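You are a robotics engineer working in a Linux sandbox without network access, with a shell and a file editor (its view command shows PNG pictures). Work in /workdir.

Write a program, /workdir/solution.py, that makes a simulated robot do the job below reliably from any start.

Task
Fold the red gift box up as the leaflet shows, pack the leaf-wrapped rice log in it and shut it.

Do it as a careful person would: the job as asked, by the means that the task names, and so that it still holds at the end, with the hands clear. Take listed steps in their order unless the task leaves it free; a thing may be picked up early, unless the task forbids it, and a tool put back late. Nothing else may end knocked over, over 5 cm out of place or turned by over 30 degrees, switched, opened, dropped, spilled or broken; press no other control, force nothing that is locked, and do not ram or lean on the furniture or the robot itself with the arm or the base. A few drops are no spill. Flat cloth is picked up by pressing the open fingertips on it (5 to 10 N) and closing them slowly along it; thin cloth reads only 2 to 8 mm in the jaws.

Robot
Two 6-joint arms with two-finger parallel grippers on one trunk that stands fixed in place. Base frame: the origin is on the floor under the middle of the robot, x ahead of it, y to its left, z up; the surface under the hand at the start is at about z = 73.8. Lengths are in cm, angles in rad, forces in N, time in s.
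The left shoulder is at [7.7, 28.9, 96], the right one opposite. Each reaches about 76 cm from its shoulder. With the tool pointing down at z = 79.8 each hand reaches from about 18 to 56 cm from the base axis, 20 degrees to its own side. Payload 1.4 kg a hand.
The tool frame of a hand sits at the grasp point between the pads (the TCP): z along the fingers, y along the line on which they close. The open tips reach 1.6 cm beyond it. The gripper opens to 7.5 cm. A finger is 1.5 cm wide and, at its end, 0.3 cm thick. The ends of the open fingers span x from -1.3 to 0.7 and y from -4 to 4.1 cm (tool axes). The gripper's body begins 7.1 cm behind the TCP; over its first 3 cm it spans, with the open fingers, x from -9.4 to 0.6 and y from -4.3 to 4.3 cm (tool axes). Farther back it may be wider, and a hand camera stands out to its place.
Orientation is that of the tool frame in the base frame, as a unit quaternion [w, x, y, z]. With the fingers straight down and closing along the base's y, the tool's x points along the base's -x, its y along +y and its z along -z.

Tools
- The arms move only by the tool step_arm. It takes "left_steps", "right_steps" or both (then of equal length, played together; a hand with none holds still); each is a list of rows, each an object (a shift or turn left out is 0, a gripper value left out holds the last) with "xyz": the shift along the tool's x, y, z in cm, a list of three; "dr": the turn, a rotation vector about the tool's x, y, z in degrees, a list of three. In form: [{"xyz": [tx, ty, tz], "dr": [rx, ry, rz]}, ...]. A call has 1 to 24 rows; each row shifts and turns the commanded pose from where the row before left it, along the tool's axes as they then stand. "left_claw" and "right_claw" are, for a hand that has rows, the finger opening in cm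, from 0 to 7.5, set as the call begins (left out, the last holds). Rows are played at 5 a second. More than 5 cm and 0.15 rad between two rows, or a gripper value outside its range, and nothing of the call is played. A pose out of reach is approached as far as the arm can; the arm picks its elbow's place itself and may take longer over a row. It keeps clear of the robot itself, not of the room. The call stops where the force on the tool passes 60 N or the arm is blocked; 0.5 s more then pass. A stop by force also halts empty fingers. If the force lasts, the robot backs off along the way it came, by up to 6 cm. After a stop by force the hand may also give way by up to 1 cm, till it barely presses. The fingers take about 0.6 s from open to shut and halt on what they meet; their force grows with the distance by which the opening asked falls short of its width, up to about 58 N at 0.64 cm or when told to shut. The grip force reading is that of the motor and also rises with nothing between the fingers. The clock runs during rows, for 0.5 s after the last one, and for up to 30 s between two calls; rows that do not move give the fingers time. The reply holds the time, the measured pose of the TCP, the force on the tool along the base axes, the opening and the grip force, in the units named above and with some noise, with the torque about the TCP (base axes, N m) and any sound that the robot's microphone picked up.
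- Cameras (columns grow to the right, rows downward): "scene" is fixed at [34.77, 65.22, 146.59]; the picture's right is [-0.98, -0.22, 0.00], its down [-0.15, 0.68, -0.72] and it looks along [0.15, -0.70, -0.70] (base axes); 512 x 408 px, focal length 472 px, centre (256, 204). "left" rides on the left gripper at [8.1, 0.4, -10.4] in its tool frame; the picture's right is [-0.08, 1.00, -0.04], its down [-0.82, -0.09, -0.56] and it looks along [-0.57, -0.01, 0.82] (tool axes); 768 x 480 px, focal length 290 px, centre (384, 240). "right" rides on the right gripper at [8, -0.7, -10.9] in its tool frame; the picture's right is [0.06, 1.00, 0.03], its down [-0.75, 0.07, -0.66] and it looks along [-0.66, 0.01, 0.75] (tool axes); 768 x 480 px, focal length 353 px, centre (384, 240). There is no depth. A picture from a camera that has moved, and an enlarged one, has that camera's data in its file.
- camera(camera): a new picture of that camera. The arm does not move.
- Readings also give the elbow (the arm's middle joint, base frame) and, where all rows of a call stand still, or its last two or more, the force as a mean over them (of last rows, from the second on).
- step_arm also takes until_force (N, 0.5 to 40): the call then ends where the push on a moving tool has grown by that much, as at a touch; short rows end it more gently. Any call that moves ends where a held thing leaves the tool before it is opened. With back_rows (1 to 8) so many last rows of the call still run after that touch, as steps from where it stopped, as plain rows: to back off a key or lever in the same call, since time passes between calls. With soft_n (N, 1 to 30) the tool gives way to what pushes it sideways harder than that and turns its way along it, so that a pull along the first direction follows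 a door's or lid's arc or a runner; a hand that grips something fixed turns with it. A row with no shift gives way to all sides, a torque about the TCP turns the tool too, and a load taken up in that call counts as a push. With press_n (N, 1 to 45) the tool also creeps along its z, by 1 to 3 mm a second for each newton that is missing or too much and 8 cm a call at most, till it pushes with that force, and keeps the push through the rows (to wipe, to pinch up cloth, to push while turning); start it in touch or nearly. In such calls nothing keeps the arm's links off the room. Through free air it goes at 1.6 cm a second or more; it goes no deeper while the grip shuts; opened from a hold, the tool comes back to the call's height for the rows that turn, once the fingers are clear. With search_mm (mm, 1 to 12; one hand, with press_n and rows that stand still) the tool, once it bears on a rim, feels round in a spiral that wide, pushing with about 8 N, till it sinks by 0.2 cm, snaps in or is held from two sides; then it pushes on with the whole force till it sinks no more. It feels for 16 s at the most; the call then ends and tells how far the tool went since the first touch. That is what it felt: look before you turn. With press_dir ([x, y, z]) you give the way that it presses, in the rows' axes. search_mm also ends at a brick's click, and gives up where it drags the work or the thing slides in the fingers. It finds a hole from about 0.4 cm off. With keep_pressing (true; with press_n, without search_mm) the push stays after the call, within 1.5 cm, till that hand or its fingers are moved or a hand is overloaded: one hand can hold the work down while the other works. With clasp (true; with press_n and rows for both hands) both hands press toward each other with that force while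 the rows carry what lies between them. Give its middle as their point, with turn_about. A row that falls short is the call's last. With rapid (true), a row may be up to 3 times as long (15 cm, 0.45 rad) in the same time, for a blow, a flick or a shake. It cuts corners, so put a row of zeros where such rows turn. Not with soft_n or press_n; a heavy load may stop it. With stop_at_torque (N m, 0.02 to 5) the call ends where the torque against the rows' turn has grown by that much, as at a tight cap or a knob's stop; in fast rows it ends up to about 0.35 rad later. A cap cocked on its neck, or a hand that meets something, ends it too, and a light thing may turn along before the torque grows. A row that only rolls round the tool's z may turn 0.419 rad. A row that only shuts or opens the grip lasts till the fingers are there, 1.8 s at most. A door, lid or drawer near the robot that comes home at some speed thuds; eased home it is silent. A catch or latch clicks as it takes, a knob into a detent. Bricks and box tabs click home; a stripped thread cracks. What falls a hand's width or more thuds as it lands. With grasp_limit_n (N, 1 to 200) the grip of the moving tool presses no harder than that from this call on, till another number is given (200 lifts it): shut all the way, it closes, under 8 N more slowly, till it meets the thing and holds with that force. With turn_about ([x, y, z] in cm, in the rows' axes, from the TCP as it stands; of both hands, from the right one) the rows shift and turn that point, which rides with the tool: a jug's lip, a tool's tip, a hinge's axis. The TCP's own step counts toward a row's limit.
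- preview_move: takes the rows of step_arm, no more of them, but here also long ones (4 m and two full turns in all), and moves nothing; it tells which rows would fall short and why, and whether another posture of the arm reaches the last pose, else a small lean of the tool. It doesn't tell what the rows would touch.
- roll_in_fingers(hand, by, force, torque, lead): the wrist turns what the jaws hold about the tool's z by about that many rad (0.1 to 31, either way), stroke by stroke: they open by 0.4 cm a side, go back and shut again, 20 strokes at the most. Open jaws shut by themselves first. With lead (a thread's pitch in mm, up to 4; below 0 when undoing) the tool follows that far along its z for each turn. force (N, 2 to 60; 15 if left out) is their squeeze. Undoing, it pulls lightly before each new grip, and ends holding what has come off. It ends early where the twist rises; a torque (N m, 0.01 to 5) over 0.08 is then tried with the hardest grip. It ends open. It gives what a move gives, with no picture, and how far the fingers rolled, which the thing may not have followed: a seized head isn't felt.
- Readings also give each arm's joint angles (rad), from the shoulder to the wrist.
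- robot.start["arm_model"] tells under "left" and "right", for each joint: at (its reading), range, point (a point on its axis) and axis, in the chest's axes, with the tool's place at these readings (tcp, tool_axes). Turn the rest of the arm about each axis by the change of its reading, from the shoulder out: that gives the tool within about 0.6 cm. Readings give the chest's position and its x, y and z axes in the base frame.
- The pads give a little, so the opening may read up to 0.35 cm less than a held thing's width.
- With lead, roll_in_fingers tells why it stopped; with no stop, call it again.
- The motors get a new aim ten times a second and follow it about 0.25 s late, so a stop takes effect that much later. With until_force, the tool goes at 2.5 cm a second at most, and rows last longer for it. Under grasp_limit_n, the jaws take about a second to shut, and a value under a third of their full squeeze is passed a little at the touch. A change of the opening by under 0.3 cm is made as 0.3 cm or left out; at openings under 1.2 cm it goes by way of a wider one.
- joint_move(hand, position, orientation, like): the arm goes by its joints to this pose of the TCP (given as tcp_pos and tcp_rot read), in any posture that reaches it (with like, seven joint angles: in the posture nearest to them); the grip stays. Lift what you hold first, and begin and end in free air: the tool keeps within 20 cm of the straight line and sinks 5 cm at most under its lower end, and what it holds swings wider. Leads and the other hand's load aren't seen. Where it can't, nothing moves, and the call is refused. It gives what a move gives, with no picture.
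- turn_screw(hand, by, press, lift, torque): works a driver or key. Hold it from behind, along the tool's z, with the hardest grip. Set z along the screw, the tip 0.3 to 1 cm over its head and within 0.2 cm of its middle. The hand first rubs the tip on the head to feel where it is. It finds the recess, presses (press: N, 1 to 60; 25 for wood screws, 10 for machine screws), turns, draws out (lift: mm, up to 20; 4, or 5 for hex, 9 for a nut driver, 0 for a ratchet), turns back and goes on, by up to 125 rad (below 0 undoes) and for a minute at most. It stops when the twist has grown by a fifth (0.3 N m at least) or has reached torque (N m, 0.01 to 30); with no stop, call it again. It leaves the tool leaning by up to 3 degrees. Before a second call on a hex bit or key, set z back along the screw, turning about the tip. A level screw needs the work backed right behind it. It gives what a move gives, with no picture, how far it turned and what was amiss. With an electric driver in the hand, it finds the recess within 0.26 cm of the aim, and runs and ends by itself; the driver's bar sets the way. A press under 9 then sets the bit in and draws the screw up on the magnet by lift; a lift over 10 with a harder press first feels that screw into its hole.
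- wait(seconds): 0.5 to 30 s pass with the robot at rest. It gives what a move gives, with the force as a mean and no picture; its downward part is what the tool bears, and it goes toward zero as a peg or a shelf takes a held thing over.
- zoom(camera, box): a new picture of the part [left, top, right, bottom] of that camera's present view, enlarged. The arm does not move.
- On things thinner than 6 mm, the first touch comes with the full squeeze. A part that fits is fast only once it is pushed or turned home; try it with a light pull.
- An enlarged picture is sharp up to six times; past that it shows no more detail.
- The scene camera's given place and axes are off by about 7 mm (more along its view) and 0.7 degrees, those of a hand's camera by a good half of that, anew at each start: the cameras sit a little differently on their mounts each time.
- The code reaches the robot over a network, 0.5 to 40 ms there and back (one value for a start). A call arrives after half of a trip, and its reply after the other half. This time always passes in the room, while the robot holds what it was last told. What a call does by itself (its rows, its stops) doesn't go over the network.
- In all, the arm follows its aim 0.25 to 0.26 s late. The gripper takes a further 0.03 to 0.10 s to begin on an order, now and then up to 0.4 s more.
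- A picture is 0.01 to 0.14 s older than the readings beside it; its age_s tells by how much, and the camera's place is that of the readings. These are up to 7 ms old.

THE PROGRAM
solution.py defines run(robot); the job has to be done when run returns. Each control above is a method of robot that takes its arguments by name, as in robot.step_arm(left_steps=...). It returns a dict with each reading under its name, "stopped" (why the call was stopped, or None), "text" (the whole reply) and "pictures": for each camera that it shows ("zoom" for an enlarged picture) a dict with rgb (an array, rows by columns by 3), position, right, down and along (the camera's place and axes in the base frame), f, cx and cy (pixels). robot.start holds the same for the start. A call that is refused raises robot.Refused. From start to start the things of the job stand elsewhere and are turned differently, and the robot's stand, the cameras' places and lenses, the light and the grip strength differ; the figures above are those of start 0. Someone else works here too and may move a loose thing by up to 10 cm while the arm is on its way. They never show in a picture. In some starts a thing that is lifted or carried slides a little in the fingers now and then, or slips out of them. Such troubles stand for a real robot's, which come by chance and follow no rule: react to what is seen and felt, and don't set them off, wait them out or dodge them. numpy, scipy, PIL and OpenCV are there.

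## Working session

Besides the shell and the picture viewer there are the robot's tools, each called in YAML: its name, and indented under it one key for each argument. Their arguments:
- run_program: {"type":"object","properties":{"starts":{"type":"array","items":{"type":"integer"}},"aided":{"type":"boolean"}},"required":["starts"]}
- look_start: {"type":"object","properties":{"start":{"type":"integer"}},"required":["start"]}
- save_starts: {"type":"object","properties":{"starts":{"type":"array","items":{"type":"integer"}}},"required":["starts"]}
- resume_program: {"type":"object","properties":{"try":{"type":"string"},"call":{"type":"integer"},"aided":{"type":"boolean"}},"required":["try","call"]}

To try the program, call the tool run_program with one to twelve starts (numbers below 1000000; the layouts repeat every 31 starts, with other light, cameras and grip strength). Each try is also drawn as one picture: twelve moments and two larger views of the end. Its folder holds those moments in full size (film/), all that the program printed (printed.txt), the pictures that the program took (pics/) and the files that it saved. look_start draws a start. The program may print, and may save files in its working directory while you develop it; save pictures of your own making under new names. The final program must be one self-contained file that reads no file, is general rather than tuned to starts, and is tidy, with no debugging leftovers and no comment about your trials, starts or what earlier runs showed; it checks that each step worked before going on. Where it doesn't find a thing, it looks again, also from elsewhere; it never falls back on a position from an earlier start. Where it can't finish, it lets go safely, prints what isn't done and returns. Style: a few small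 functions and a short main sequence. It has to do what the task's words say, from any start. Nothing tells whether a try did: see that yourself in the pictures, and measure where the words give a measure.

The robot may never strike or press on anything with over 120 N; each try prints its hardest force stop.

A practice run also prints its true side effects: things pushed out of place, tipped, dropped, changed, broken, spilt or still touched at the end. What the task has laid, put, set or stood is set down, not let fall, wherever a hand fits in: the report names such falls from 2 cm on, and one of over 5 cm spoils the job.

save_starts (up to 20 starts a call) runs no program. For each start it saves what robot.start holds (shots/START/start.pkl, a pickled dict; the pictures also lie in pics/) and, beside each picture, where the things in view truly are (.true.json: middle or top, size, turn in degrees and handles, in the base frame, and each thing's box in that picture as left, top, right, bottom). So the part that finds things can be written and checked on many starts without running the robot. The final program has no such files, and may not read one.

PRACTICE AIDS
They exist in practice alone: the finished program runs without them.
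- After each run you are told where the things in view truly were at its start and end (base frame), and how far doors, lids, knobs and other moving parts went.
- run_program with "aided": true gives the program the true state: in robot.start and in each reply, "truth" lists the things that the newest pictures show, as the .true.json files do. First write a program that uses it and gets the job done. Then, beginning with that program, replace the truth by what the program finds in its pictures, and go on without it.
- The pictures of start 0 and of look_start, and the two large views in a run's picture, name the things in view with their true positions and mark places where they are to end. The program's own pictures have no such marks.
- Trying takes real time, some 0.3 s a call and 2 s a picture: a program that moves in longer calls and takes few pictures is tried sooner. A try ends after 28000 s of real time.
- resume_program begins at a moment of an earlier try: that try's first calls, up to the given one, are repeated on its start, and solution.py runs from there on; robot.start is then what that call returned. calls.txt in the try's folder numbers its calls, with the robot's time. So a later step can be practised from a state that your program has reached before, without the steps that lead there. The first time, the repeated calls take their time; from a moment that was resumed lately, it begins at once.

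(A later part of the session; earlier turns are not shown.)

```bash
cd /workdir && cat dev/e_moves.py dev/f_fold.py
```

```text
# ------------------------------------------------------------ moving things

BALANCE, DRAG_RADIUS = 5.4, 13.5


def posture(arm, p, R, margin=0.06, gives=(0,)):
    """Motor angles for a fingertip pose, tried from several rolls of the wrist, or None."""
    for give, roll in itertools.product(gives, (0, 1.4, -1.4)):
        q = arm.reach(p, R, vec(0.5 * arm.side, 0.6, 1.7, 0.6, 1.57, roll), margin, give)
        if q is not None:
            return q
    return None


def clearance(rig, arm, postures):
    """For each posture, the least gap to the other arm, the things, the table and the robot's stand."""
    other = rig.arms[arm is rig.left]
    fixed = np.concatenate([other.bulk(other.q)] + list(rig.things.values()))
    gaps = []
    for balls in map(arm.bulk, postures):
        x, y, z, r = balls.T
        room = np.min([z, np.maximum(x - 17, z - 12), np.maximum(y + 29, z - 7)], axis=0)
        gaps.append((np.minimum(room, (cdist(balls[:, :3], fixed[:, :3]) - fixed[:, 3]).min(1)) - r).min())
    return np.array(gaps)


def home(arm):
    return vec(28, 25 * arm.side, 26), attitude(124 * arm.side, 36, -56 * arm.side)


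def travel(rig, arm, goal, claw=None, rest=0):
    """Swing an arm to a posture by the shortest of a few ways that keeps clear of everything."""
    stops = [np.clip(q - [turn, lift, 0, -lift, 0, 0], *(arm.limits + [0.05, -0.05]).T)
             for q in (arm.aim, goal) for turn, lift in ((0, 0.25), (0, 0.55), (-0.35 * arm.side, 0.2))]
    stops.insert(3, posture(arm, *home(arm)))
    ways = [np.array([arm.aim, *via, goal]) for count in range(4) for via in itertools.combinations(stops, count)]
    enough, best = min(1.5, *clearance(rig, arm, ways[0])) - 0.3, (-np.inf, None)
    for way in sorted(ways, key=lambda way: np.linalg.norm(np.diff(way, axis=0), axis=1).sum()):
        gap = clearance(rig, arm, np.linspace(way[:-1], way[1:], 12).reshape(-1, 6)).min()
        best = max(best, (gap, way), key=lambda found: found[0])
        if gap > enough:
            break
    track = [q for start, end in zip(best[1], best[1][1:]) for q in arm.swing(start, end)]
    if not rig.play({arm: track + [goal] * rest}, {arm: claw}):
        raise Trouble(f"the {arm.name} arm was stopped on its way")


def fly(rig, arm, pose, claw=None, rest=0):
    goal = posture(arm, *pose, 0.0, (0, 0.2))
    if goal is None:
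        raise Trouble(f"the {arm.name} hand cannot reach {np.round(pose[0], 1)}")
    travel(rig, arm, goal, claw, rest)


def stand_by(rig, *arms):
    """Hands up and aside, their cameras on the work."""
    for arm in arms or rig.arms:
        if arm is not rig.holder and abs(arm.q - posture(arm, *home(arm))).max() > 0.08:
            fly(rig, arm, home(arm), 7.5, rest=2)


def lowest(p, R, opening):
    """Height of the hand's lowest corner."""
    corners = [(x, side * y, -back) for side in (1, -1) for x, y, back in (
        (0.6, opening / 2 + 0.2, 0), (-0.5, opening / 2 + 0.2, 0), (-10, 5, 7), (10.5, 2.5, 9.5), (-8, 3, 20))]
    return (p + np.array(corners) @ R.T)[:, 2].min()


def log_grip(log, pitch, tilt, flip, shift):
    axis = np.degrees(log[2])
    R = rot(heading(axis) * np.radians(tilt)) @ attitude(axis + flip, pitch, axis)
    p = laid(log, (shift, 0, LOG_RADIUS)) + 1.3 * R[:, 2]
    return p - R[:, 2] * max(0.5 - lowest(p, R, 6.0), 0) / -R[2, 2], R


def plan_carry(arm, log, goals, tilts, shift=0.0):
    """The most upright grip that reaches both the log and one of the goals."""
    ways = itertools.product((0, 10, 20, 30, 40, 45), (1, -1), range(-30, 31, 10), (0, 180))
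    for pitch, sign, tilt, flip in sorted(ways, key=lambda way: way[0] + 1.6 * abs(way[2])):
        grips = []
        for options in ([(log, tilt)], [(goal + [0, 0, turn], end) for goal in goals for turn in (0, np.pi)
                                        for end in tilts if abs(end - tilt) <= 20]):
            for place, roll in options:
                p, R = log_grip(place, sign * pitch, roll, flip, -sign * shift)
                if p[2] < 2.3 and all(posture(arm, p + lift * UP, R) is not None for lift in (0, 8)):
                    grips.append((p, R))
                    break
            else:
                break
        if len(grips) == 2:
            return grips
    return None


def spot_log(rig):
    """The log's place, from wherever it shows best."""
    for attempt in range(2):
        views = [rig.overview()] + [rig.look(arm) for arm in rig.arms if attempt]
        place, shown = max(filter(None, map(find_log, views)), key=lambda found: found[1], default=(None, 0))
        if shown > (0.4 if attempt else 0.8):
            return place
        stand_by(rig)
    raise Trouble("the log is not in sight")


def pick_log(rig, plans):
    """Take hold of the log softly, by the first of its plans that works. Returns the arm and its pose at the goal."""
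    log = spot_log(rig)
    for _ in range(6):
        arm, grips = next((plan for plan in plans(log) if plan[1]), (None, None))
        if not grips:
            raise Trouble("the log is out of reach")
        p, R = grips[0]
        stand_by(rig, rig.arms[arm is rig.left])
        fly(rig, arm, (p + 8 * UP, R), 7.5, rest=2)
        seen = find_log(rig.look(arm), log, 18)
        before, log = log, seen[0] if seen and seen[1] > 0.7 else spot_log(rig)
        if np.linalg.norm(log[:2] - before[:2]) < 1.0 and abs(np.sin(log[2] - before[2])) < 0.12:
            p = p + np.r_[log[:2] - before[:2], 0]
            fly(rig, arm, (p + 8 * UP, R))
            rig.move(arm, [(p, R)], 1.5, rest=1)
            rig.grip(arm, 0, grasp_limit_n=4.5)
            if 3.5 < arm.opening < 5.4:
                return arm, grips[1]
            let_go(rig, arm, 7.5)
            log = spot_log(rig)
    raise Trouble("the log could not be gripped")


def let_go(rig, arm, opening):
    rig.grip(arm, opening, grasp_limit_n=200)
    rig.move(arm, [(arm.tip(arm.aim)[0] + 8 * UP, None)], 1.5)
    stand_by(rig, arm)


def put_log_aside(rig):
    """Move the log to its waiting place; from far off, draw it nearer first."""
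    def plans(log):
        goals, tilts = [rig.log_spot + [0, 0, turn] for turn in (0, 0.25, -0.25)], (0, 10, -10, 20, -20)
        yield rig.right, plan_carry(rig.right, log, goals, tilts)
        for shift in (2, 4):
            yield rig.right, plan_carry(rig.right, log, [log - [8, 4, 0]], tilts, shift)
            yield rig.left, plan_carry(rig.left, log, [vec(50, -3, log[2])], tilts, shift)

    for _ in range(5):
        if np.linalg.norm(spot_log(rig)[:2] - rig.log_spot[:2]) < 2.5:
            return
        arm, (p, R) = pick_log(rig, plans)
        rig.move(arm, [(arm.tip(arm.aim)[0] + 1.8 * UP, None), (p + 1.8 * UP, R), (p, R)], 1.2, rest=1)
        let_go(rig, arm, 6.5)
    raise Trouble("the log could not be put aside")


def shove_points():
    """Points on straight and open stretches of the blank's edge, and the way in at each (complex, from its balance)."""
    polygon = np.float32(mirrored(OUTLINE))

    def depth(z):
        return cv2.pointPolygonTest(polygon, (z.real, z.imag), True)

    points, outward = (samples[::3] @ [1, 1j, 0] for samples in outline_samples())
    good = [depth(p + 1.6 * n) < -1.5 and min(depth(p + 1.1j * n), depth(p - 1.1j * n)) > -0.1 for p, n in zip(points, outward)]
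    return points[good, None] - BALANCE, -outward[good, None]


def plan_shove(rig, place, goal, haste):
    """The arm and its fingertips' way for the push that, with one more to follow, brings the blank nearest to a goal."""
    contact, inward = shove_points()
    spin = (contact.conj() * inward).imag / DRAG_RADIUS ** 2 + 1e-9
    turns = np.exp(1j * spin * np.r_[0:4:0.5, 4:20] / (1 + (spin * DRAG_RADIUS) ** 2))
    shifts = inward * (turns - 1) / (1j * spin)
    shoulders, log = np.array([complex(*arm.points[0, :2]) for arm in rig.arms]), rig.things["log"] @ [1, 1j, 0, 0]
    (middle, facing), (aim, aim_facing) = ((complex(*laid(p, (BALANCE, 0, 0))[:2]), np.exp(1j * p[2])) for p in (place, goal))

    def pushes(middle, facing):
        middle, facing = middle + facing * shifts, facing * turns
        finger = middle + facing * contact
        nearer = abs(finger[..., :1] - shoulders).argmin(-1)[..., None]
        out = finger - shoulders[nearer]
        away = np.maximum((facing * inward / out * abs(out)).real, 0)
        safe = (abs(out) + 14 * away ** 1.5 < 56.5) & (finger.real > np.maximum(np.polyval(rig.edge, finger.imag) + 3.5, 28))
        miss = np.hypot(abs(middle - aim), 16 * np.angle(facing / aim_facing))
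        return middle, facing, finger, nearer, np.where(np.logical_and.accumulate(safe & (abs(finger - log[1]) > 12), -1), miss, np.inf)

    middles, facings, fingers, nearer, miss = pushes(middle, facing)
    rim = middles[..., None] + facings[..., None] * contact.ravel()
    room = np.min([abs(rim[..., None] - log).min(-1) - 4, rim.imag + 26, rig.centre[0] + 24 - rim.real], 0).min(-1)
    room = np.minimum(room, middles.real - np.polyval(rig.edge, middles.imag) - 6.5)
    cramped = np.maximum.accumulate(np.maximum(min(room[0, 0], 0) - room, 0), -1)
    then = pushes(middles[..., None, None], facings[..., None, None])[-1].min((-2, -1))
    i, j = np.unravel_index(((1 - haste) * then + haste * miss + 4 * cramped).argmin(), miss.shape)
    rig.pred=middles[i,j]-BALANCE*facings[i,j],np.degrees(np.angle(facings[i,j])),contact[i,0]+BALANCE,inward[i,0]
    way = np.r_[fingers[i, 0] - 1.3 * facing * inward[i], fingers[i, :j + 1]] - 0.35 * inward[i] * np.r_[facing, facings[i, :j + 1]]
    return rig.arms[nearer[i, 0]], np.c_[way.real, way.imag, np.zeros(len(way))]


def shove(rig, arm, way):
    """Draw the shut fingertips over the table along a way, trailing so that they don't dig in."""
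    def axes(out, along):
        lean = np.clip(3 * (np.linalg.norm(out) - 46), 0, 30) * unit(out) - np.clip(10 + 15 * unit(out) @ along, 0, 22) * along
        return attitude(bearing(out) + turned, np.linalg.norm(lean), bearing(lean))

    out, along = (way - arm.points[0]) * [1, 1, 0], unit(np.gradient(way, axis=0))
    turned = 92 * np.sign(np.cross(out[0], along[0])[2])
    turns = list(map(axes, out, along))
    stand_by(rig, rig.arms[arm is rig.left])
    fly(rig, arm, (way[0] + 4 * UP, turns[0]), claw=0)
    rig.move(arm, [(way[0], turns[0])] + [arm.pressing(p, R, 2 * d - 5 * UP) for p, R, d in zip(way, turns, along * (way != way[0]))], 1.2)
    lag = np.clip((way[-1] - arm.tip()[0]) @ along[-1], 0, 3)
    rig.move(arm, [arm.pressing(way[-1], turns[-1], (2 + 0.8 * lag) * along[-1] - 5 * UP)], 1.0)
    print('   lag %.1f %.1f'%(lag,(way[-1]-arm.tip()[0])@along[-1]),arm.force.round(),end=' ')
    rig.move(arm, [(arm.tip()[0] - 0.5 * along[-1] + lift * UP, None) for lift in (0, 4)], 1.5)


def apart(place, other):
    """How far two places differ, a turn counting as its way at 20 cm."""
    return np.linalg.norm(np.r_[place[:2] - other[:2], 40 * np.sin((place[2] - other[2]) / 2)])


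def bring_blank(rig, box, goal):
    for stroke in range(24):
        if apart(box.place, goal) < np.interp(stroke, [6, 16], [2.5, 6.5]):
            return box
        shove(rig, *plan_shove(rig, box.place, goal, 0.7 if stroke % 3 == 2 else 0.25))
        stand_by(rig)
        views = [rig.look(rig.left), rig.look(rig.right), rig.overview()]
        box = fit_box(Box(search_blank(*views)[0]), views, [], (12, 6, 3)); say(rig,'shoved '+pl(box)+' pred %.0f,%.0f %.0f'%(rig.pred[0].real,rig.pred[0].imag,rig.pred[1]))
    raise Trouble("the flat box could not be slid into reach")

# ------------------------------------------------------------------ folding

def hold_down(rig, arm, p, R, opening=0):
    fly(rig, arm, (p + 9 * UP, R), opening)
    rig.move(arm, [(p + UP, R), (p, R), arm.pressing(p, R, -11 * UP)], 1.5)


def by_finger(point, R, opening, way):
    """The hand's pose that puts at `point` the fingertip which lies toward `way`."""
    return point - R[:, 1] * np.sign(R[:, 1] @ way) * opening / 2, R


def pry(rig, arm, box, name, along, camera, bend, hold=0, most=58):
    """Bend a flap up from a panel that lies flat: one fingertip presses behind the crease,
    the other squeezes the flap, and the hand tips over."""
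    _, crease, way, corners = PANELS[name]
    outward, angle = np.degrees(np.arctan2(way[1], way[0])), box.slope(name)
    crease, due = (laid(place, crease + along * np.cross(UP, way)) for place in (box.place, rig.goal))
    out, across = heading(box.heading + outward), heading(box.heading + outward + 90)
    span = ((corners - PANELS[name][1]) @ way).max() * np.cos(np.radians(angle))
    opening, press = 7.5 if angle > 60 else min(span + 1.8, 7.5), 22 if angle < 4 else 10

    def axes(lean):
        return box.hand(camera, lean, outward, 6)

    def tipped(lean, press, share=0.0, slide=0.0):
        at = pivot + slide * across
        return arm.pressing(*by_finger(at, axes(lean), arm.opening, -out), -press * UP, at + share * arm.opening * out)

    def tell(): print('|%.2f %.2f t%.1f'%(arm.opening,((arm.tip()[0]-crease)@out-arm.opening/2*abs(arm.tip()[1][:,1]@out)),np.degrees(np.arcsin(arm.tip()[1][:,2]@out))),'F%.0f g%.0f'%(arm.force[2],rig.reply[arm.name+'_grip_force']),end=' ')
    p = crease + (0 if angle > 60 else span + 0.5 - opening / 2) * out + CARD * UP
    fly(rig, arm, (p + 7.5 * UP, axes(4)), opening)
    landing = arm.pressing(p, axes(-1.5), -press * UP, p - opening / 4 * out) if angle < 4 else arm.pressing(p, axes(-1.5), -5 * UP)
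    rig.move(arm, [(p + 0.5 * UP, axes(-1.5)), landing], 1.0)
    rig.grip(arm, 0, grasp_limit_n=7 if angle < 4 else 4)
    pivot = (arm.tip()[0] - out * arm.opening / 2) * [1, 1, 0] + CARD * UP
    print('   pry',name,round(angle),round(bend),end=' '); tell()
    if arm.opening < 1:
        rig.grip(arm, 0, grasp_limit_n=15)
        way = [tipped(lean, 1.5) for lean in np.linspace(-5, min(bend - 90, 61), 10)]
        back = way[::-1]
    else:
        top = np.clip(bend - angle - 6, 15, most)
        way = [tipped(-1.5, press, share) for share in np.linspace(0.25, 0, 14) if angle < 4]
        way += [tipped(lean, np.interp(lean, [10, 40], [press, 10])) for lean in np.r_[-1.5:6:0.35 if angle < 4 else 2, 8:top:3.5, top]]
        astray = np.clip((due - crease) @ across, -2.5, 2.5)
        back = [tipped(top, 8, 0, astray)] + [tipped(lean, 3, 0, astray) for lean in np.r_[top:top / 2:-6]]
    rig.move(arm, way, rest=5 * hold); tell()
    rig.move(arm, back); tell()
    rig.grip(arm, min(arm.opening + 2, 7.5), grasp_limit_n=200)
    rig.move(arm, [(arm.tip()[0] + 7.5 * UP, None)]); print()


def lay_wall_over(rig, box, bend):
    """Hold the base with the left hand and press the front wall down toward it with the right."""
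    arm, R = rig.right, box.hand(90, 48, 0, 14)

    def on_wall(angle, off=0.25):
        u, z, _ = 4.0 * heading(angle) + off * heading(angle - 90)
        return box.at(-5.09 - u, 1.5, z + CARD / 2), R

    hold_down(rig, rig.left, box.at(2.8, 2.5), box.hand(90, 22, 180, 10))
    fly(rig, arm, on_wall(box.angles["front"], 2), 0)
    way = [on_wall(angle) for angle in np.linspace(box.angles["front"], bend, 8)]
    rig.move(arm, way + [arm.pressing(*way[-1], -3 * UP)], 1.0, rest=20); own(rig,arm,'over %d'%bend,rig.left)
    rig.move(arm, way[::-1] + [on_wall(85, 3)], 1.5)
    lift_off(rig, rig.left)


def lift_off(rig, arm, far=8.0):
    p, R = arm.tip()
    rig.move(arm, [(p, R), (p + far * UP, R)], 1.5)


def on_lid(box, wall, slope, far, radius=5.71):
    """The left hand's pose `far` up a lid of some slope, when the back wall stands at an angle."""
    u, z, _ = radius * heading(wall) + far * heading(slope)
    return box.at(5.09 + u, 2.5, z + CARD / 2), box.hand(90, 90 - slope, 180, 26 if radius < 6 else 14)


def lift_lid(rig, box):
    """Pinch the tuck flap and draw it up, taut, until the jaws can slide down over the lid."""
    arm, edge = rig.left, 15.67 + 5.22 * np.cos(np.radians(box.angles["tuck"]))
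    before, under = (by_finger(*on_lid(box, 0.3, 33, 0, radius), 2.6, -UP) for radius in (edge + 2, edge - 1.7))
    fly(rig, arm, (before[0] + 7 * UP, before[1]), 2.6)
    rig.move(arm, [before, under], 1.2, rest=1)
    rig.move(arm, [on_lid(box, 0, 33, 3.5, 15.67)], claw=0, grasp_limit_n=20)
    way = [on_lid(box, angle, 33 + 0.7 * angle, 3.5, 15.67 + angle / 130) for angle in range(10, 81, 10)]
    rig.move(arm, way, 1.5, rest=15); own(rig,arm,'up',rig.right)
    rig.move(arm, way[:2:-1], 1.5)
    rig.grip(arm, 4.5, grasp_limit_n=200); own(rig,arm,'off',rig.right)


def bend_back_wall(rig, box, wall, slope, bend, hold):
    """Clamp the lid, press the back wall on its crease with it and swing it in past upright."""
    arm, along, push = rig.left, heading(box.heading), 3.0
    rig.move(arm, [on_lid(box, wall, slope, 13), on_lid(box, wall, slope, 8.2)], 1.5, rest=1)
    rig.grip(arm, 0, grasp_limit_n=25)
    p, R = on_lid(box, wall, slope, 0)
    down = (p - on_lid(box, wall, slope, 1)[0]) @ R
    far = (p - arm.tip()[0]) @ R @ down
    for angle in [*range(int(wall) + 15, 90, 15), 96, 106, 112, 113, 124, 136, bend, bend]:
        radial, tangent = (along * u + UP * z for u, z, _ in (heading(angle), heading(angle + 90)))
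        p, R = on_lid(box, angle, np.interp(angle, [wall, 96, 113, 150], [slope, 72, 77, 114]), far)
        press = np.interp(angle, [80, 100, 113, 130, 148], [0, 5, 10, 7, 3])
        rig.move(arm, [arm.pressing(p, R, push * tangent - press * radial, p + far * R @ down)], 1.0)
        if angle == 113:
            shot(rig,box,'leaving',rig.right,(8,0))
            rig.move(rig.right, [(box.at(0.5, 2.5, 2), None), (box.at(-1, 2.5, 7), None)], 1.5)
            stand_by(rig, rig.right)
        hinge = arm.tip()[0] + far * arm.tip()[1] @ down - box.at(5.09, 0, CARD / 2)
        if angle > 120:
            slid = hinge @ along + np.sqrt(max(5.65 ** 2 - hinge[2] ** 2, 1))
            box, hinge = box.changed(slid * along), hinge - slid * along
        push = np.clip(push - 1.2 * hinge @ tangent, 0, 7)
        if angle>95: shot(rig,box,'%d push %.1f far %.2f a %.0f %s'%(angle,push,far,np.degrees(np.arctan2(hinge[2],hinge@along)),box.place),None,(8,0))
    rig.grip(arm, None, 5 * hold + 1)
    rig.move(arm, [on_lid(box, *pose, far + 0.3) for pose in np.linspace((bend, 110), (88, 86), 7)], 1.2)
    rig.grip(arm, 4.5, grasp_limit_n=200)
    rig.move(arm, [on_lid(box, 88, 86, 11), on_lid(box, 88, 88, 16.5)])


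def turn_box(rig, box, goal):
    """Take the box by its front wall and slide it round to a place."""
    def held(place):
        return Box(place).at(-5.2, 4, 3), Box(place).hand(90, slant=12)

    (p, R), arm = held(box.place), rig.left
    fly(rig, arm, (p + 6 * UP, R), 4)
    rig.move(arm, [(p, R)], 1.5, rest=1)
    rig.grip(arm, 0, grasp_limit_n=25)
    rig.move(arm, [held(place) for place in np.linspace(box.place, goal, 15)], 1.0, rest=2)
    rig.grip(arm, 3, grasp_limit_n=200)
    lift_off(rig, arm, 6)


def fold_ear(rig, arm, box, wall, bend, hold):
    """Sweep an ear in with the shut fingertips, low down, while the other hand holds the box."""
    side, end = arm.side, -1 if wall == "front" else 1

    def pose(angle, aside=0.0):
        out, inward, _ = 3.3 * heading(angle) + 0.5 * heading(angle - 90)
        u, z, _ = 1.4 * heading(box.angles[wall]) + max(inward, 0) * heading(box.angles[wall] + 90)
        yaw, lean = (np.interp(angle, [30, 120, 160], part) for part in (
            ([25, 8, 2], [55, 55, 48]) if wall == "front" else ([0, 28, 50], [55, 53, 48])))
        return (box.at(end * (5.09 + u - min(inward, 0)), side * (8.85 + out + aside), z + 0.7 * aside),
                box.hand(180 + side * yaw, lean, side * (yaw - 90)))

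    first = box.angles[f"{arm.name} {wall} ear"] - 25
    fly(rig, arm, pose(first, 5), 0)
    way = [pose(angle) for angle in np.linspace(first, bend, 10)]
    rig.move(arm, way + [arm.pressing(*way[-1], 1.2 * end * heading(box.heading))], 1.0, rest=5 * hold); own(rig,arm,'ear %s'%(way[-1][0]-arm.tip()[0]))
    rig.move(arm, [pose(115), pose(90), pose(80, 7)], 1.5)


def hold_ear(rig, arm, box, wall):
    """Pinch an ear and tip it down onto the base, which stands its wall upright."""
    end, upright = (-1, 0) if wall == "front" else (1, max(24, 100 - box.angles[wall]))
    last = min(93, 134 - upright)

    def pose(angle):
        u, z, _ = 2.6 * heading(angle) + 2.8 * heading(angle + 90)
        return box.at(end * (5.09 + u), 8.9 * arm.side, z), box.hand(180, slant=upright + end * (angle - 90))

    p, R = pose(box.angles[wall])
    fly(rig, arm, (p + 6 * UP, R), 5)
    rig.move(arm, [(p, R)], 1.5, rest=1)
    rig.grip(arm, 0, grasp_limit_n=15)
    rig.move(arm, [pose(last), arm.pressing(*pose(last), -4 * UP)], 0.7); own(rig,arm,'pressed')
    (p, R), axis, crease = arm.tip(), heading(box.heading + 90 * end), box.at(5.09 * end, 8.9 * arm.side, CARD / 2)
    for turn in np.radians(np.arange(0, 12, 1.5)):
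        back = rot(axis * turn)
        rig.move(arm, [arm.pressing(crease + back @ (p - crease), back @ R, -4 * UP, crease)])
        if rotvec(arm.tip()[1] @ R.T) @ axis > np.radians(3):
            break
    own(rig,arm,'eased')


def at_side(arm, box, v, z, lean=57, opening=0):
    """The hand's pose that puts its inner fingertip at a point of the plane in which its side of the box rolls up."""
    R = box.hand(180, lean, -90 * arm.side, 32 if opening else np.interp(z, [1, 7], [14, 32]))
    return by_finger(box.at(1.3, arm.side * v, z), R, opening, heading(box.heading - 90 * arm.side))


def work_side(rig, arm, box, steps):
    for step in steps:
        rig.move(arm, [at_side(arm, box, *step)], 1.0, claw=step[3], grasp_limit_n=200); own(rig,arm,str(step[:2]),rig.holder)


def scoop_side(rig, arm, box):
    """Get under a side's lifted edge and swing it up toward the ears."""
    edge = 15.27 + 5.53 * np.cos(np.radians(box.slope(arm.name + " inner")))
    fly(rig, arm, at_side(arm, box, edge + 1.2, 5), 0)
    way = [(edge + 1.2, 0.1), (edge - 1.8, 0), (edge - 2, 2.5), (18, 5), (16.3, 7.2), (14.4, 8.5), (12.4, 9.3), (10, 9.4), (7.8, 9.3)]
    rig.move(arm, [at_side(arm, box, *step) for step in way], 1.0, rest=10); own(rig,arm,'up',rig.holder)
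    rig.move(arm, [at_side(arm, box, 17, 10)], 1.5)


def turn_side_in(rig, arm, box):
    """Back the outer wall with one fingertip, swing the inner wall down over the ears with the other, and squeeze."""
    high = 8.4 if box.slope(arm.name + " inner") > 70 else 9.6
    fly(rig, arm, at_side(arm, box, 16.5, high - 1.1, 55, 5.6), 5.6)
    work_side(rig, arm, box, [(13, high - 0.8, 55, 5.6), (8.4, high, 55, 5.6), (6.2, high - 0.4, 52, 5.6), (4.8, high / 2 + 3.2, 39, 5.6),
                              (4.2, 5.8, 14, 5.2), (4.6, 4.2, 4, 4.7), (5.5, 2.5, 2, 3.8), (6.4, 1.6, 0, 2.9), (7.5, 2, 0, 1.8)])
    rig.move(arm, [at_side(arm, box, 8.55, 2.2, 0, 0.6)], 0.4, claw=0, grasp_limit_n=37, rest=5); own(rig,arm,'shut %.2f'%arm.opening,rig.holder)


def lock_side(rig, arm, box):
    """Rock the squeezing jaws inward: the inner fingertip drags the inner wall down until its tab enters the base."""
    def rocked(lean, press, lever):
        p, R = at_side(arm, box, 8.55, 2, -lean, 0.6 + 3.9 * np.sin(np.radians(lean)))
        return arm.pressing(p, R, -press * UP, box.at(1.3, (8.8 - lever) * arm.side, 2))

    for lean, press, lever in ((0, 12, 0), (4, 18, 6), (8, 24, 6.3), (12, 28, 5.7), (16, 30, 5.3), (20, 32, 5)):
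        rig.move(arm, [rocked(lean, press, lever)], 0.7, rest=3); click="click" in rig.reply["text"]; own(rig,arm,'lean %d is %.0f gap %.2f g%.0f z%.1f'%(lean,np.degrees(np.arcsin(arm.tip()[1][2,1])),arm.opening,rig.reply[arm.name+'_grip_force'],arm.tip()[0][2]),rig.arms[arm is rig.left])
        if click:
            break
    rig.move(arm, [rocked(lean, 6, 3)], 2.0, claw=0, grasp_limit_n=4); own(rig,arm,'eased %.2f'%arm.opening,rig.arms[arm is rig.left])
    rig.move(arm, [arm.tip()], claw=arm.opening + 1, grasp_limit_n=200, rest=1)
    rig.move(arm, [at_side(arm, box, 4.8, 2.8, 3, 7.5)], 0.4, claw=7.5)
    lift_off(rig, arm)


def press_rim(rig, arm, box):
    """Press a side wall's top home; the fingertips stand staggered, so that one is sure to be on it."""
    p, R = box.at(-1.5, 8.65 * arm.side, 5.9), box.hand(75 * arm.side, slant=-5)
    fly(rig, arm, (p + 4 * UP, R), 2.6)
    way = [arm.pressing(p, R, -press * UP) for press in (0, 8, 16, 24)]
    rig.move(arm, way, 1.0, rest=10); own(rig,arm,'rim %s'%(arm.tip()[0]-p),rig.arms[arm is rig.left])
    rig.move(arm, way[::-1] + [(p + 4 * UP, R)], 2.0)


def hold_side(rig, arm, box):
    """Pinch a finished side wall and press the box on the table with it."""
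    p, R = box.at(-1.2, 8.83 * arm.side, 2.5), box.hand(180, slant=36)
    fly(rig, arm, (p + 6 * UP, R), 4)
    rig.move(arm, [(p, R)], 1.5, rest=1)
    rig.grip(arm, 0, grasp_limit_n=15)
    rig.move(arm, [arm.pressing(p, R, -4 * UP)])


def pack_log(rig, box):
    """Carry the log low to the box's side, over the wall and down onto the base."""
    arm, (p, R) = pick_log(rig, lambda log: [(rig.right, plan_carry(rig.right, log, [np.r_[box.at(0.6, 0)[:2], box.place[2] + np.pi / 2]], (0,)))])
    beside = p + 18 * heading(box.heading + 90 * arm.side)
    way = [(arm.tip(arm.aim)[0] + 1.8 * UP, None), (beside + 1.8 * UP, R), (beside + 7.6 * UP, R), (p + 7.6 * UP, R)]
    rig.move(arm, way, 1.5, rest=1); shot(rig,box,'over %.2f'%arm.opening,arm)
    if arm.opening > 3:
        rig.move(arm, [(p + CARD * UP, R)], 1.2, rest=1); shot(rig,box,'down %.2f'%arm.opening,arm)
    let_go(rig, arm, arm.opening + 1.0)
```

```bash
cd /workdir && cat dev/g_lid.py dev/d_things.py dev/c_box.py
```

```text
# ------------------------------------------------------------------ the lid

def at_wing(arm, box, v, ahead, opening):
    """The hand's pose beside the upright lid, with its front fingertip `ahead` of the lid's plane."""
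    return by_finger(box.at(5.1 - ahead, arm.side * v, 10.7), box.hand(90 * arm.side, slant=64), opening, -heading(box.heading))


def work_wing(rig, arm, box, steps):
    for step in steps:
        rig.move(arm, [at_wing(arm, box, *step)], 1.0, claw=step[2], grasp_limit_n=200)


def hold_wing(rig, arm, box):
    """Gather the lid upright by a flat wing and pinch that."""
    ahead = 3.75 + 6 * np.tan(np.radians(box.angles["lid"]))
    fly(rig, arm, at_wing(arm, box, 16, ahead, 7.5), 7.5)
    work_wing(rig, arm, box, [(7.5, ahead, 7.5), (7.5, 2, 4), (7.5, 0, 0)])


def hold_tuck(rig, arm, box):
    """Pinch the tuck flap and stand the lid upright with it."""
    def pose(lid, far):
        u, z, _ = 9.96 * heading(90 + lid) + far * heading(90 + lid + box.angles["tuck"])
        return box.at(5.1 + u, 2 * arm.side, 5.8 + z), box.hand(90 * arm.side, lid + box.angles["tuck"])

    fly(rig, arm, pose(box.angles["lid"], 8), 4)
    rig.move(arm, [pose(box.angles["lid"], 1.5)], 1.5)
    rig.grip(arm, 0, grasp_limit_n=30)
    rig.move(arm, [pose(0, 1.5)])


def draw_back(rig, arm, opening, far):
    rig.grip(arm, opening, grasp_limit_n=200)
    p, R = arm.tip()
    rig.move(arm, [(p - far * R[:, 2], R)], 1.5)


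def fold_wing(rig, arm, box, gap):
    """Sweep a wing round from behind with the jaws open and squeeze it toward the lid."""
    holder = rig.arms[arm is rig.left]
    hold_tuck(rig, holder, box)
    fly(rig, arm, at_wing(arm, box, 16, -1.5, 5.2), 5.2)
    for step in [(12, -1.5, 5.2), (11.6, 1.5, 5.2), (10.4, 3, 5.2), (8.3, 3.6, 5.2), (5.9, 3.1, 4.4), (5.9, 1.8, 2.3), (5.9, gap - 0.1, gap)]:
        work_wing(rig, arm, box, [step])
    rig.grip(arm, None, 20); own(rig,arm,'wing %.2f'%arm.opening,holder)
    work_wing(rig, arm, box, [(6, 2.8, 4), (16, 2.8, 4)])
    draw_back(rig, holder, 4, 6.5)


def on_tuck(box, v, lid, tuck, lean, far, off=0.0):
    """The left hand's pose with its shut fingertips on the outside of the tuck flap, for given bends of lid and flap."""
    u, z, _ = 9.96 * heading(90 + lid) + far * heading(90 + lid + tuck) + (0.2 + off) * heading(lid + tuck)
    return box.at(5.15 + u, v, 5.8 + z), box.hand(90, lean, 0, 25)


def fold_tuck(rig, box, bend):
    arm, first = rig.left, box.angles["tuck"]
    way = [on_tuck(box, 2.5, 0, tuck, np.interp(tuck, [75, 120], [3, 35]), 4.5) for tuck in np.linspace(first, bend, 9)]
    fly(rig, arm, on_tuck(box, 2.5, 0, first, 5, 4.5, 2.5), 0)
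    rig.move(arm, way, 1.0); own(rig,arm,'tuck',rig.right)
    rig.grip(arm, None, 10)
    rig.move(arm, way[:3:-1] + [(way[4][0] + 5 * UP, None)], 1.5)


def behind_box(box, gap):
    """The right hand's pose with the edge of its shut fingers along the back wall."""
    return box.at(5.75 + gap, -3.3 - 2 * gap, 3.2 + gap / 2), box.hand(180, 64, 90)


def shut_lid(rig, box, bend):
    """Straddle the tuck flap's crease: one fingertip keeps the flap bent in while the other lowers the lid."""
    arm, back = rig.left, heading(box.heading)

    def lid_point(lid, far):
        u, z, _ = far * heading(90 + lid) + 0.1 * heading(lid)
        return box.at(5.1 + u, -3, 5.8 + z)

    def straddle(lid, tuck, off=0.0):
        p, R = on_tuck(box, -3, lid, tuck, max(lid + tuck / 2 - 90, 3, 14 - 0.4 * lid), 3.3, off)
        normal = np.cross(heading(box.heading + 90), lid_point(lid, 1) - lid_point(lid, 0))
        opening = np.clip(abs((lid_point(lid, 0) - p) @ normal / (R[:, 1] @ normal)), 2.7, 4.5)
        return by_finger(p, R, opening, -back), opening

    first, lead = (box.angles["lid"], box.angles["tuck"]), np.zeros(3)
    steps = [straddle(*step) for step in (*np.linspace(first, (np.clip(first[0] + 6, 32, 50), bend - 10), 5), (54, bend), (68, bend))]
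    steps += [(by_finger(lid_point(lid, 6.7), box.hand(90, lean, 0, 25), opening, back), opening)
              for lid, lean, opening in ((71, 25, 3.8), (75, 10, 4.4), (82, -5, 4.9), (90, -12, 4.9))]
    fly(rig, arm, *straddle(*first, 3))
    for (p, R), opening in steps:
        rig.move(arm, [(p + lead, R)], 0.8, claw=opening); own(rig,arm,'%s %.1f'%(p-arm.tip()[0],opening))
        lead = np.clip(lead + 0.6 * (p - arm.tip()[0]), -1.2, 1.2)
    rig.move(arm, [arm.pressing(p, R, -4 * UP)], 0.8, rest=40); shot(rig,box,'pressed',arm,(0,0))
    lift_off(rig, arm)

# ------------------------------------------------------ the log and the table

LOG_RADIUS, LOG_CORE = 2.25, 4.0


def yellowness(colours):
    return (colours[..., 1] - colours[..., 2]) / (colours[..., 1] + colours[..., 2] + 20)


def find_log(view, around=(52, -8), radius=36):
    """The log's place (x, y, heading of its axis in rad) and how well its shape shows (0 to 1), or None."""
    colours, cells = table_map(view, LOG_RADIUS)
    red, yellow = redness(colours), yellowness(colours)
    near = np.linalg.norm(cells[..., :2] - around[:2], axis=-1) < radius
    coloured = near & (red + yellow > 0.14)
    if coloured.sum() < 200:
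        return None
    green = near & (red < min(np.percentile(red[coloured], 35) - 0.06, 0.07)) & (yellow > 0.13)
    green = cv2.morphologyEx(green.astype(np.uint8), cv2.MORPH_CLOSE, np.ones((5, 5), np.uint8))
    count, labels = cv2.connectedComponents(cv2.morphologyEx(green, cv2.MORPH_OPEN, np.ones((3, 3), np.uint8)))
    blobs = [labels == i for i in range(1, count) if 40 < (labels == i).sum() < 700]
    if not blobs:
        return None
    blob = max(blobs, key=lambda b: np.nansum(yellow[b] - 2 * red[b]))
    middle = cells[blob].mean(0)
    close = np.linalg.norm(cells - middle, axis=-1) < 12
    rays, evidence = unit(cells[close] - view.p), np.where(blob, 1.0, -1.0 * coloured)[close]

    def cover(place):
        core = laid(place, [(u, 0, LOG_RADIUS) for u in np.linspace(-LOG_CORE, LOG_CORE, 9)]) - view.p
        gap = np.sqrt(abs((core ** 2).sum(1) - (rays @ core.T) ** 2).min(1))
        return np.clip(LOG_RADIUS + 0.5 - gap, 0, 1)

    first = max((vec(*middle[:2], turn) for turn in np.arange(0, np.pi, 0.15)), key=lambda p: cover(p) @ evidence)
    place = minimize(lambda p: -cover(p) @ evidence, first, method="Nelder-Mead",
                     options={"initial_simplex": first + np.eye(4, 3) * [1, 1, 0.15], "xatol": 0.01}).x
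    return place, cover(place) @ (evidence > 0) / max(cover(place).sum(), 0.8 * blob.sum())


def bare_table(view, box):
    """Which cells of the table's map show bare table top."""
    colours = table_map(view, cell=1.0)[0]
    points, outward = outline_samples()
    rim = view.colours(view.project(laid(box.place, [points + 1.5 * outward])))[0]
    hue, rim = (np.stack([redness(c), yellowness(c)], -1) for c in (colours, rim))
    return (abs(hue - np.median(rim[rim.sum(1) > 0.12], axis=0)) < [0.04, 0.075]).all(-1)


def find_room(views, box, log):
    """The table's near edge (x as a polynomial of y), where to fold the box (x, y), and where the log can wait meanwhile."""
    cells = table_map(views[0], cell=1.0)[1]
    free = sum(cv2.morphologyEx(bare_table(view, box).astype(np.uint8), cv2.MORPH_OPEN, np.ones((3, 3))) * weight
               for view, weight in zip(views, [3] + [1] * len(views))) >= 3
    free = free.astype(np.uint8)
    for points in (box.edges(), laid(log, mirrored([(-8, 4), (8, 4)]) @ np.eye(2, 3))):
        cv2.fillConvexPoly(free, cv2.convexHull(np.round((points - cells[0, 0])[:, 1::-1]).astype(np.int32)), 1)
    free = cv2.morphologyEx(free, cv2.MORPH_CLOSE, np.ones((3, 3)))
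    y = np.arange(-25, 30)

    def step_at(line):
        rows = np.round(line[0] + line[1] * y - cells[0, 0, 0]).astype(int) + np.arange(-5, 5)[:, None]
        return (free[rows, y - int(cells[0, 0, 1])].mean(1) * np.sign(np.arange(-5, 5) + 0.5)).sum()

    edge, slope = max(itertools.product(range(14, 42), np.arange(-0.4, 0.41, 0.04)), key=step_at)
    centre = vec(np.interp(edge, [26, 38], [43, 47]), 3)
    clearance = cv2.distanceTransform(free, cv2.DIST_L2, 5)
    spots = [vec(*centre + (far * heading(way))[:2], np.radians(way + 90)) for far in (29, 31) for way in range(-60, -34, 5)]
    return (slope, edge), centre, max(spots, key=lambda s: min(clearance[tuple((s[:2] - cells[0, 0, :2]).astype(int))], 9)
                                      - 0.1 * np.linalg.norm(s[:2] - centre - [19, -22]))

# ------------------------------------------------------- the box as it folds

def mirrored(half):
    return half + [(u, -v) for u, v in half[::-1]]


def lay_out_panels():
    """Each panel's parent, a point of its crease, the way it extends from there, and its corners."""
    panels = {
        "base": (None, (0, 0), (1, 0), mirrored([(-5.09, 9.075), (5.09, 9.075)])),
        "front": ("base", (-5.09, 0), (-1, 0), mirrored(OUTLINE[1:4] + [(-5.09, 8.85)])),
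        "back": ("base", (5.09, 0), (1, 0), mirrored([(5.09, 8.85), (10.8, 8.85)])),
        "lid": ("back", (10.8, 0), (1, 0), mirrored([(10.8, 8.27), (20.76, 8.27)])),
        "tuck": ("lid", (20.76, 0), (1, 0), mirrored(OUTLINE[29:35]))}
    ear = [(5.33, 8.85), (5.33, 13.3), (5.7, 13.52), (9.05, 13.52), (10.5, 11.05), (10.66, 8.85)]
    for side, sign in (("left", 1), ("right", -1)):
        for name, parent, crease, corners in (
                ("front ear", "front", 8.85, [(-u, v) for u, v in ear[::-1]]),
                ("back ear", "back", 8.85, ear),
                ("outer", "base", 9.075, [(-5.2, 9.075), (-5.2, 14.78), (5.2, 14.78), (5.2, 9.075)]),
                ("top", side + " outer", 14.78, [(-4.9, 14.78), (-4.9, 15.27), (4.9, 15.27), (4.9, 14.78)]),
                ("inner", side + " top", 15.27, [(-4.88, 15.27), (-4.6, 20.8), (4.6, 20.8), (4.88, 15.27)]),
                ("wing", "lid", 8.27, [(11.03, 8.27), (11.14, 9.05)] + OUTLINE[21:28])):
            panels[f"{side} {name}"] = parent, (0, sign * crease), (0, sign), [(u, sign * v) for u, v in corners[::sign]]
    return {name: (parent, vec(*point, 0), vec(*way, 0), np.c_[corners, np.zeros(len(corners))])
            for name, (parent, point, way, corners) in panels.items()}


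PANELS = lay_out_panels()
NAMES = list(PANELS)
RANGES = {name: (-50 if name == "lid" else -15, 100 if name in NAMES[:4] or "outer" in name else 118) for name in NAMES}


def lay_out_edges():
    """Points along all cuts and creases: place, outward direction, panel, and the crease it lies on (or -1)."""
    rows = []
    for index, (name, (_, _, _, corners)) in enumerate(PANELS.items()):
        for a, b in zip(corners, np.roll(corners, -1, 0)):
            creases = [i for i, (other, (parent, point, way, _)) in enumerate(PANELS.items())
                       if parent and name in (other, parent) and abs((a - point) @ way) + abs((b - point) @ way) < 0.02]
            count = int(np.linalg.norm(b - a) / 0.6)
            if index not in creases:
                rows += [(a + (b - a) * (i + 0.5) / count, np.cross(UP, unit(b - a)), index, max(creases, default=-1))
                         for i in range(count)]
    return [np.array(column) for column in zip(*rows)]


def long_sides(corners):
    """Six lines that bound a panel, as columns that give a negative product with (u, v, 1) inside it."""
    outward = np.cross(UP, np.roll(corners, -1, 0) - corners)
    lines = outward - (outward * corners).sum(1)[:, None] * UP
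    return lines[np.resize(np.argsort(-np.linalg.norm(outward, axis=1))[:(np.linalg.norm(outward, axis=1) > 1.3).sum()], 6)].T


EDGE_POINTS, EDGE_OUTWARD, EDGE_PANEL, EDGE_CREASE = lay_out_edges()
PANEL_SIDES = np.array([long_sides(corners) for _, _, _, corners in PANELS.values()])


class Box:
    """Where the box stands (x, y, heading of its lid side in rad) and how far each crease is bent (degrees)."""

    def __init__(self, place, angles=None):
        self.place, self.angles = np.array(place, float), dict(angles or dict.fromkeys(PANELS, 0.0))
        self.place[2] = (self.place[2] + np.pi) % (2 * np.pi) - np.pi

    @property
    def heading(self):
        return np.degrees(self.place[2])

    def at(self, u, v, z=0.0):
        return laid(self.place, (u, v, z))

    def hand(self, camera, lean=0.0, toward=0.0, slant=0.0):
        return attitude(camera + self.heading, lean, toward + self.heading, slant)

    def slope(self, name):
        """A flap's bend, with that of the narrow strip it hangs from."""
        return self.angles[name] + (self.angles[PANELS[name][0]] if name.endswith("inner") else 0)

    def changed(self, shift=0.0, bends=()):
        box = Box(self.place + shift, self.angles)
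        for name, bend in bends:
            box.angles[name] += bend
        return box

    def frames(self):
        """Axes and origin that carry each panel from the flat blank to where it is now."""
        axes, origins = [rot(UP * self.place[2])], [self.at(0, 0, CARD / 2)]
        for name in NAMES[1:]:
            parent, point, way, _ = PANELS[name]
            R, origin = axes[NAMES.index(parent)], origins[NAMES.index(parent)]
            axes.append(R @ rot(vec(way[1], -way[0], 0) * np.radians(self.angles[name])))
            origins.append(origin + (R - axes[-1]) @ point)
        return np.array(axes), np.array(origins)

    def edges(self):
        axes, origins = self.frames
        return np.einsum("nij,nj->ni", axes[EDGE_PANEL], EDGE_POINTS) + origins[EDGE_PANEL]

    def hidden(self, points, eye):
        """Which of the points lie behind a panel."""
        axes, origins = self.frames
        a, b = (points - origins[:, None]) @ axes, (eye - origins[:, None]) @ axes
        hit = a + (b - a) * (a[..., 2:] / (a[..., 2:] - b[..., 2:] + 1e-9))
        return ((a[..., 2] * np.sign(b[..., 2]) < -0.05) & ((hit + UP) @ PANEL_SIDES < 0).all(2)).any(0)

    def outline(self, view):
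        """The edges that a camera sees: their indices, pixels, and outward normals in the picture."""
        axes, points = self.frames[0][EDGE_PANEL], self.edges()
        outward, face = np.einsum("nij,nj->ni", axes, EDGE_OUTWARD), axes[:, :, 2]
        pixels = view.project(points)
        along, out, thick = (view.project(points + step) - pixels
                             for step in (0.6 * np.cross(face, outward), 0.1 * outward, 0.4 * CARD * face))
        normals = unit(along)[:, ::-1] * [-1, 1]
        normals *= np.sign((normals * out).sum(1))[:, None]
        pixels += normals * (abs((normals * thick).sum(1)) * (EDGE_CREASE < 0))[:, None]
        bent = np.array([abs(self.angles[name]) > 25 for name in NAMES] + [True])[EDGE_CREASE]
        inside = ((pixels > 4) & (pixels < np.array(view.rgb.shape[1::-1]) - 4)).all(1)
        seen = np.flatnonzero(bent & inside & (np.linalg.norm(along, axis=1) > 1.5))
        seen = seen[~self.hidden(points[seen], view.p)]
        return seen, pixels[seen], normals[seen]

    def silhouette(self, view):
        mask = np.zeros(view.rgb.shape[:2], np.uint8)
        for (_, _, _, corners), R, origin in zip(PANELS.values(), *self.frames):
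            cv2.fillConvexPoly(mask, np.int32(16 * view.project(corners @ R.T + origin)), 1, shift=4)
        return mask


def contrast(view, pixels, normals, span):
    """How strongly red card ends at each offset across the given edges."""
    steps = np.arange(-span - 2.5, span + 2.6, 0.5)
    colours = view.colours(pixels[:, None] + normals[:, None] * steps[:, None])
    tone = np.log(colours + 25)
    change = np.linalg.norm(tone[:, 3:-7] - tone[:, 7:-3], axis=2) + 1.5 * (redness(colours[:, 3:-7]) - redness(colours[:, 7:-3]))
    return steps[5:-5], np.nan_to_num(change) * (redness(colours[:, :-10]) > 0.24) * (redness(colours[:, 10:]) > 0.04)


def card_map(view, box):
    """For each pixel near the box, its area (cm2): positive where it looks like card, negative elsewhere."""
    red, scale = redness(view.smooth), view.f / np.linalg.norm(view.p - box.at(0, 0))
    coloured = np.ptp(view.smooth, axis=-1) / (view.smooth.max(-1) + 10) > 0.17
    near = coloured & (cv2.distanceTransform(1 - box.silhouette(view), cv2.DIST_L2, 3) < 9 * scale)
    table, card = np.percentile(np.r_[red[near], 0.1, 0.4], [25, 90])
    evidence = np.clip((red - 0.5 * table - 0.5 * card) * 5 / (card - table + 1e-3), -1, 1)
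    return np.float32(np.where(coloured, evidence, -0.2) / scale ** 2)


def match(box, views):
    """How well the pictures bear out the box's edges and its silhouette."""
    total = 0.0
    for view in views:
        _, pixels, normals = box.outline(view)
        clear = redness(view.colours(pixels[:, None])[:, 0]) > 0.04
        total += (np.clip(contrast(view, pixels, normals, 1.5)[1].max(1) / 0.15, 0, 1) - 0.1 - 0.35 * clear).sum()
        total += np.vdot(view.card, box.silhouette(view).astype(np.float32))
    return total


def find_box(box, views, names):
    """The box as the pictures show it, sought round an expected one whose named creases may be at any angle."""
    def best(boxes):
        return max(boxes, key=lambda other: match(other, views))

    def bend(box, chain, span, step):
        turns = sorted(np.arange(-span, span + 1, step), key=abs)
        boxes = (box.changed(0, zip(chain, np.diff(np.r_[0, slopes, 0]))) for slopes in itertools.product(turns, repeat=max(len(chain) - 1, 1)))
        return best([box] + [other for other in boxes if all(RANGES[name][0] < other.angles[name] < RANGES[name][1] for name in chain)])

    def slide(box, step, count):
        for way in np.diag([step, step, 0.06 * step]):
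            box = best(box.changed(way * i) for i in range(-count, count + 1))
        return box

    for view in views:
        view.card = card_map(view, box)
    for step, count, ranges in ((2, 6, ()), (0.7, 4, (10, 6, 3)), (0.25, 2, (4, 2.5))):
        box = slide(box, step, count)
        if step > 0.5 and ("back" in names or box.angles["back"] > 20):
            box = bend(box, ("back", "lid", "tuck"), 96 if step > 1 else 40, 12 if step > 1 else 8)
        for name in NAMES[1:]:
            if name in names or name in NAMES[:5]:
                box = bend(box, [name], 120 if name in names or name == "tuck" else 24, 8 if step > 1 else 4)
        box = fit_box(box, views, [name for name in NAMES[1:] if "top" not in name], ranges)
    return box


def fit_box(box, views, names, ranges):
    """The box moved, and the named creases bent, onto the edges in the pictures."""
    spread = np.r_[2, 2, 0.1, [10] * len(names), ([0.04] * 3 + [0.002] * 3) * len(views)]
    x, poses = np.zeros(len(spread)), [(view.p, view.R) for view in views]

    def state(x):
        slips = x[3 + len(names):].reshape(-1, 6)
        return box.changed(x[:3], zip(names, x[3:])), [(p + s[:3], rot(s[3:]) @ R) for (p, R), s in zip(poses, slips)]

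    for span in ranges:
        found, now = [], state(x)[0]
        for view in views:
            seen, pixels, normals = now.outline(view)
            steps, change = contrast(view, pixels, normals, span)
            keep = change.max(1) > 0.07
            offsets = steps[(np.sqrt(np.maximum(change, 0)) * (1 - 0.3 * abs(steps) / span)).argmax(1)]
            found.append((seen[keep], (view.project(now.edges()[seen]) + normals * offsets[:, None])[keep], normals[keep]))

        def misses(x):
            moved, eyes = state(x)
            points = moved.edges()
            gaps = np.concatenate([((view.project(points[seen], eye) - pixels) * normals).sum(1)
                                   for view, eye, (seen, pixels, normals) in zip(views, eyes, found)])
            return np.r_[np.sign(gaps) * np.sqrt(np.log1p((gaps / max(0.8, span / 5)) ** 2)), x / spread]

        x = least_squares(misses, x, x_scale=spread, max_nfev=8).x
        for view, eye in zip(views, state(x)[1]):
            view.p, view.R = eye
    return state(x)[0]
```

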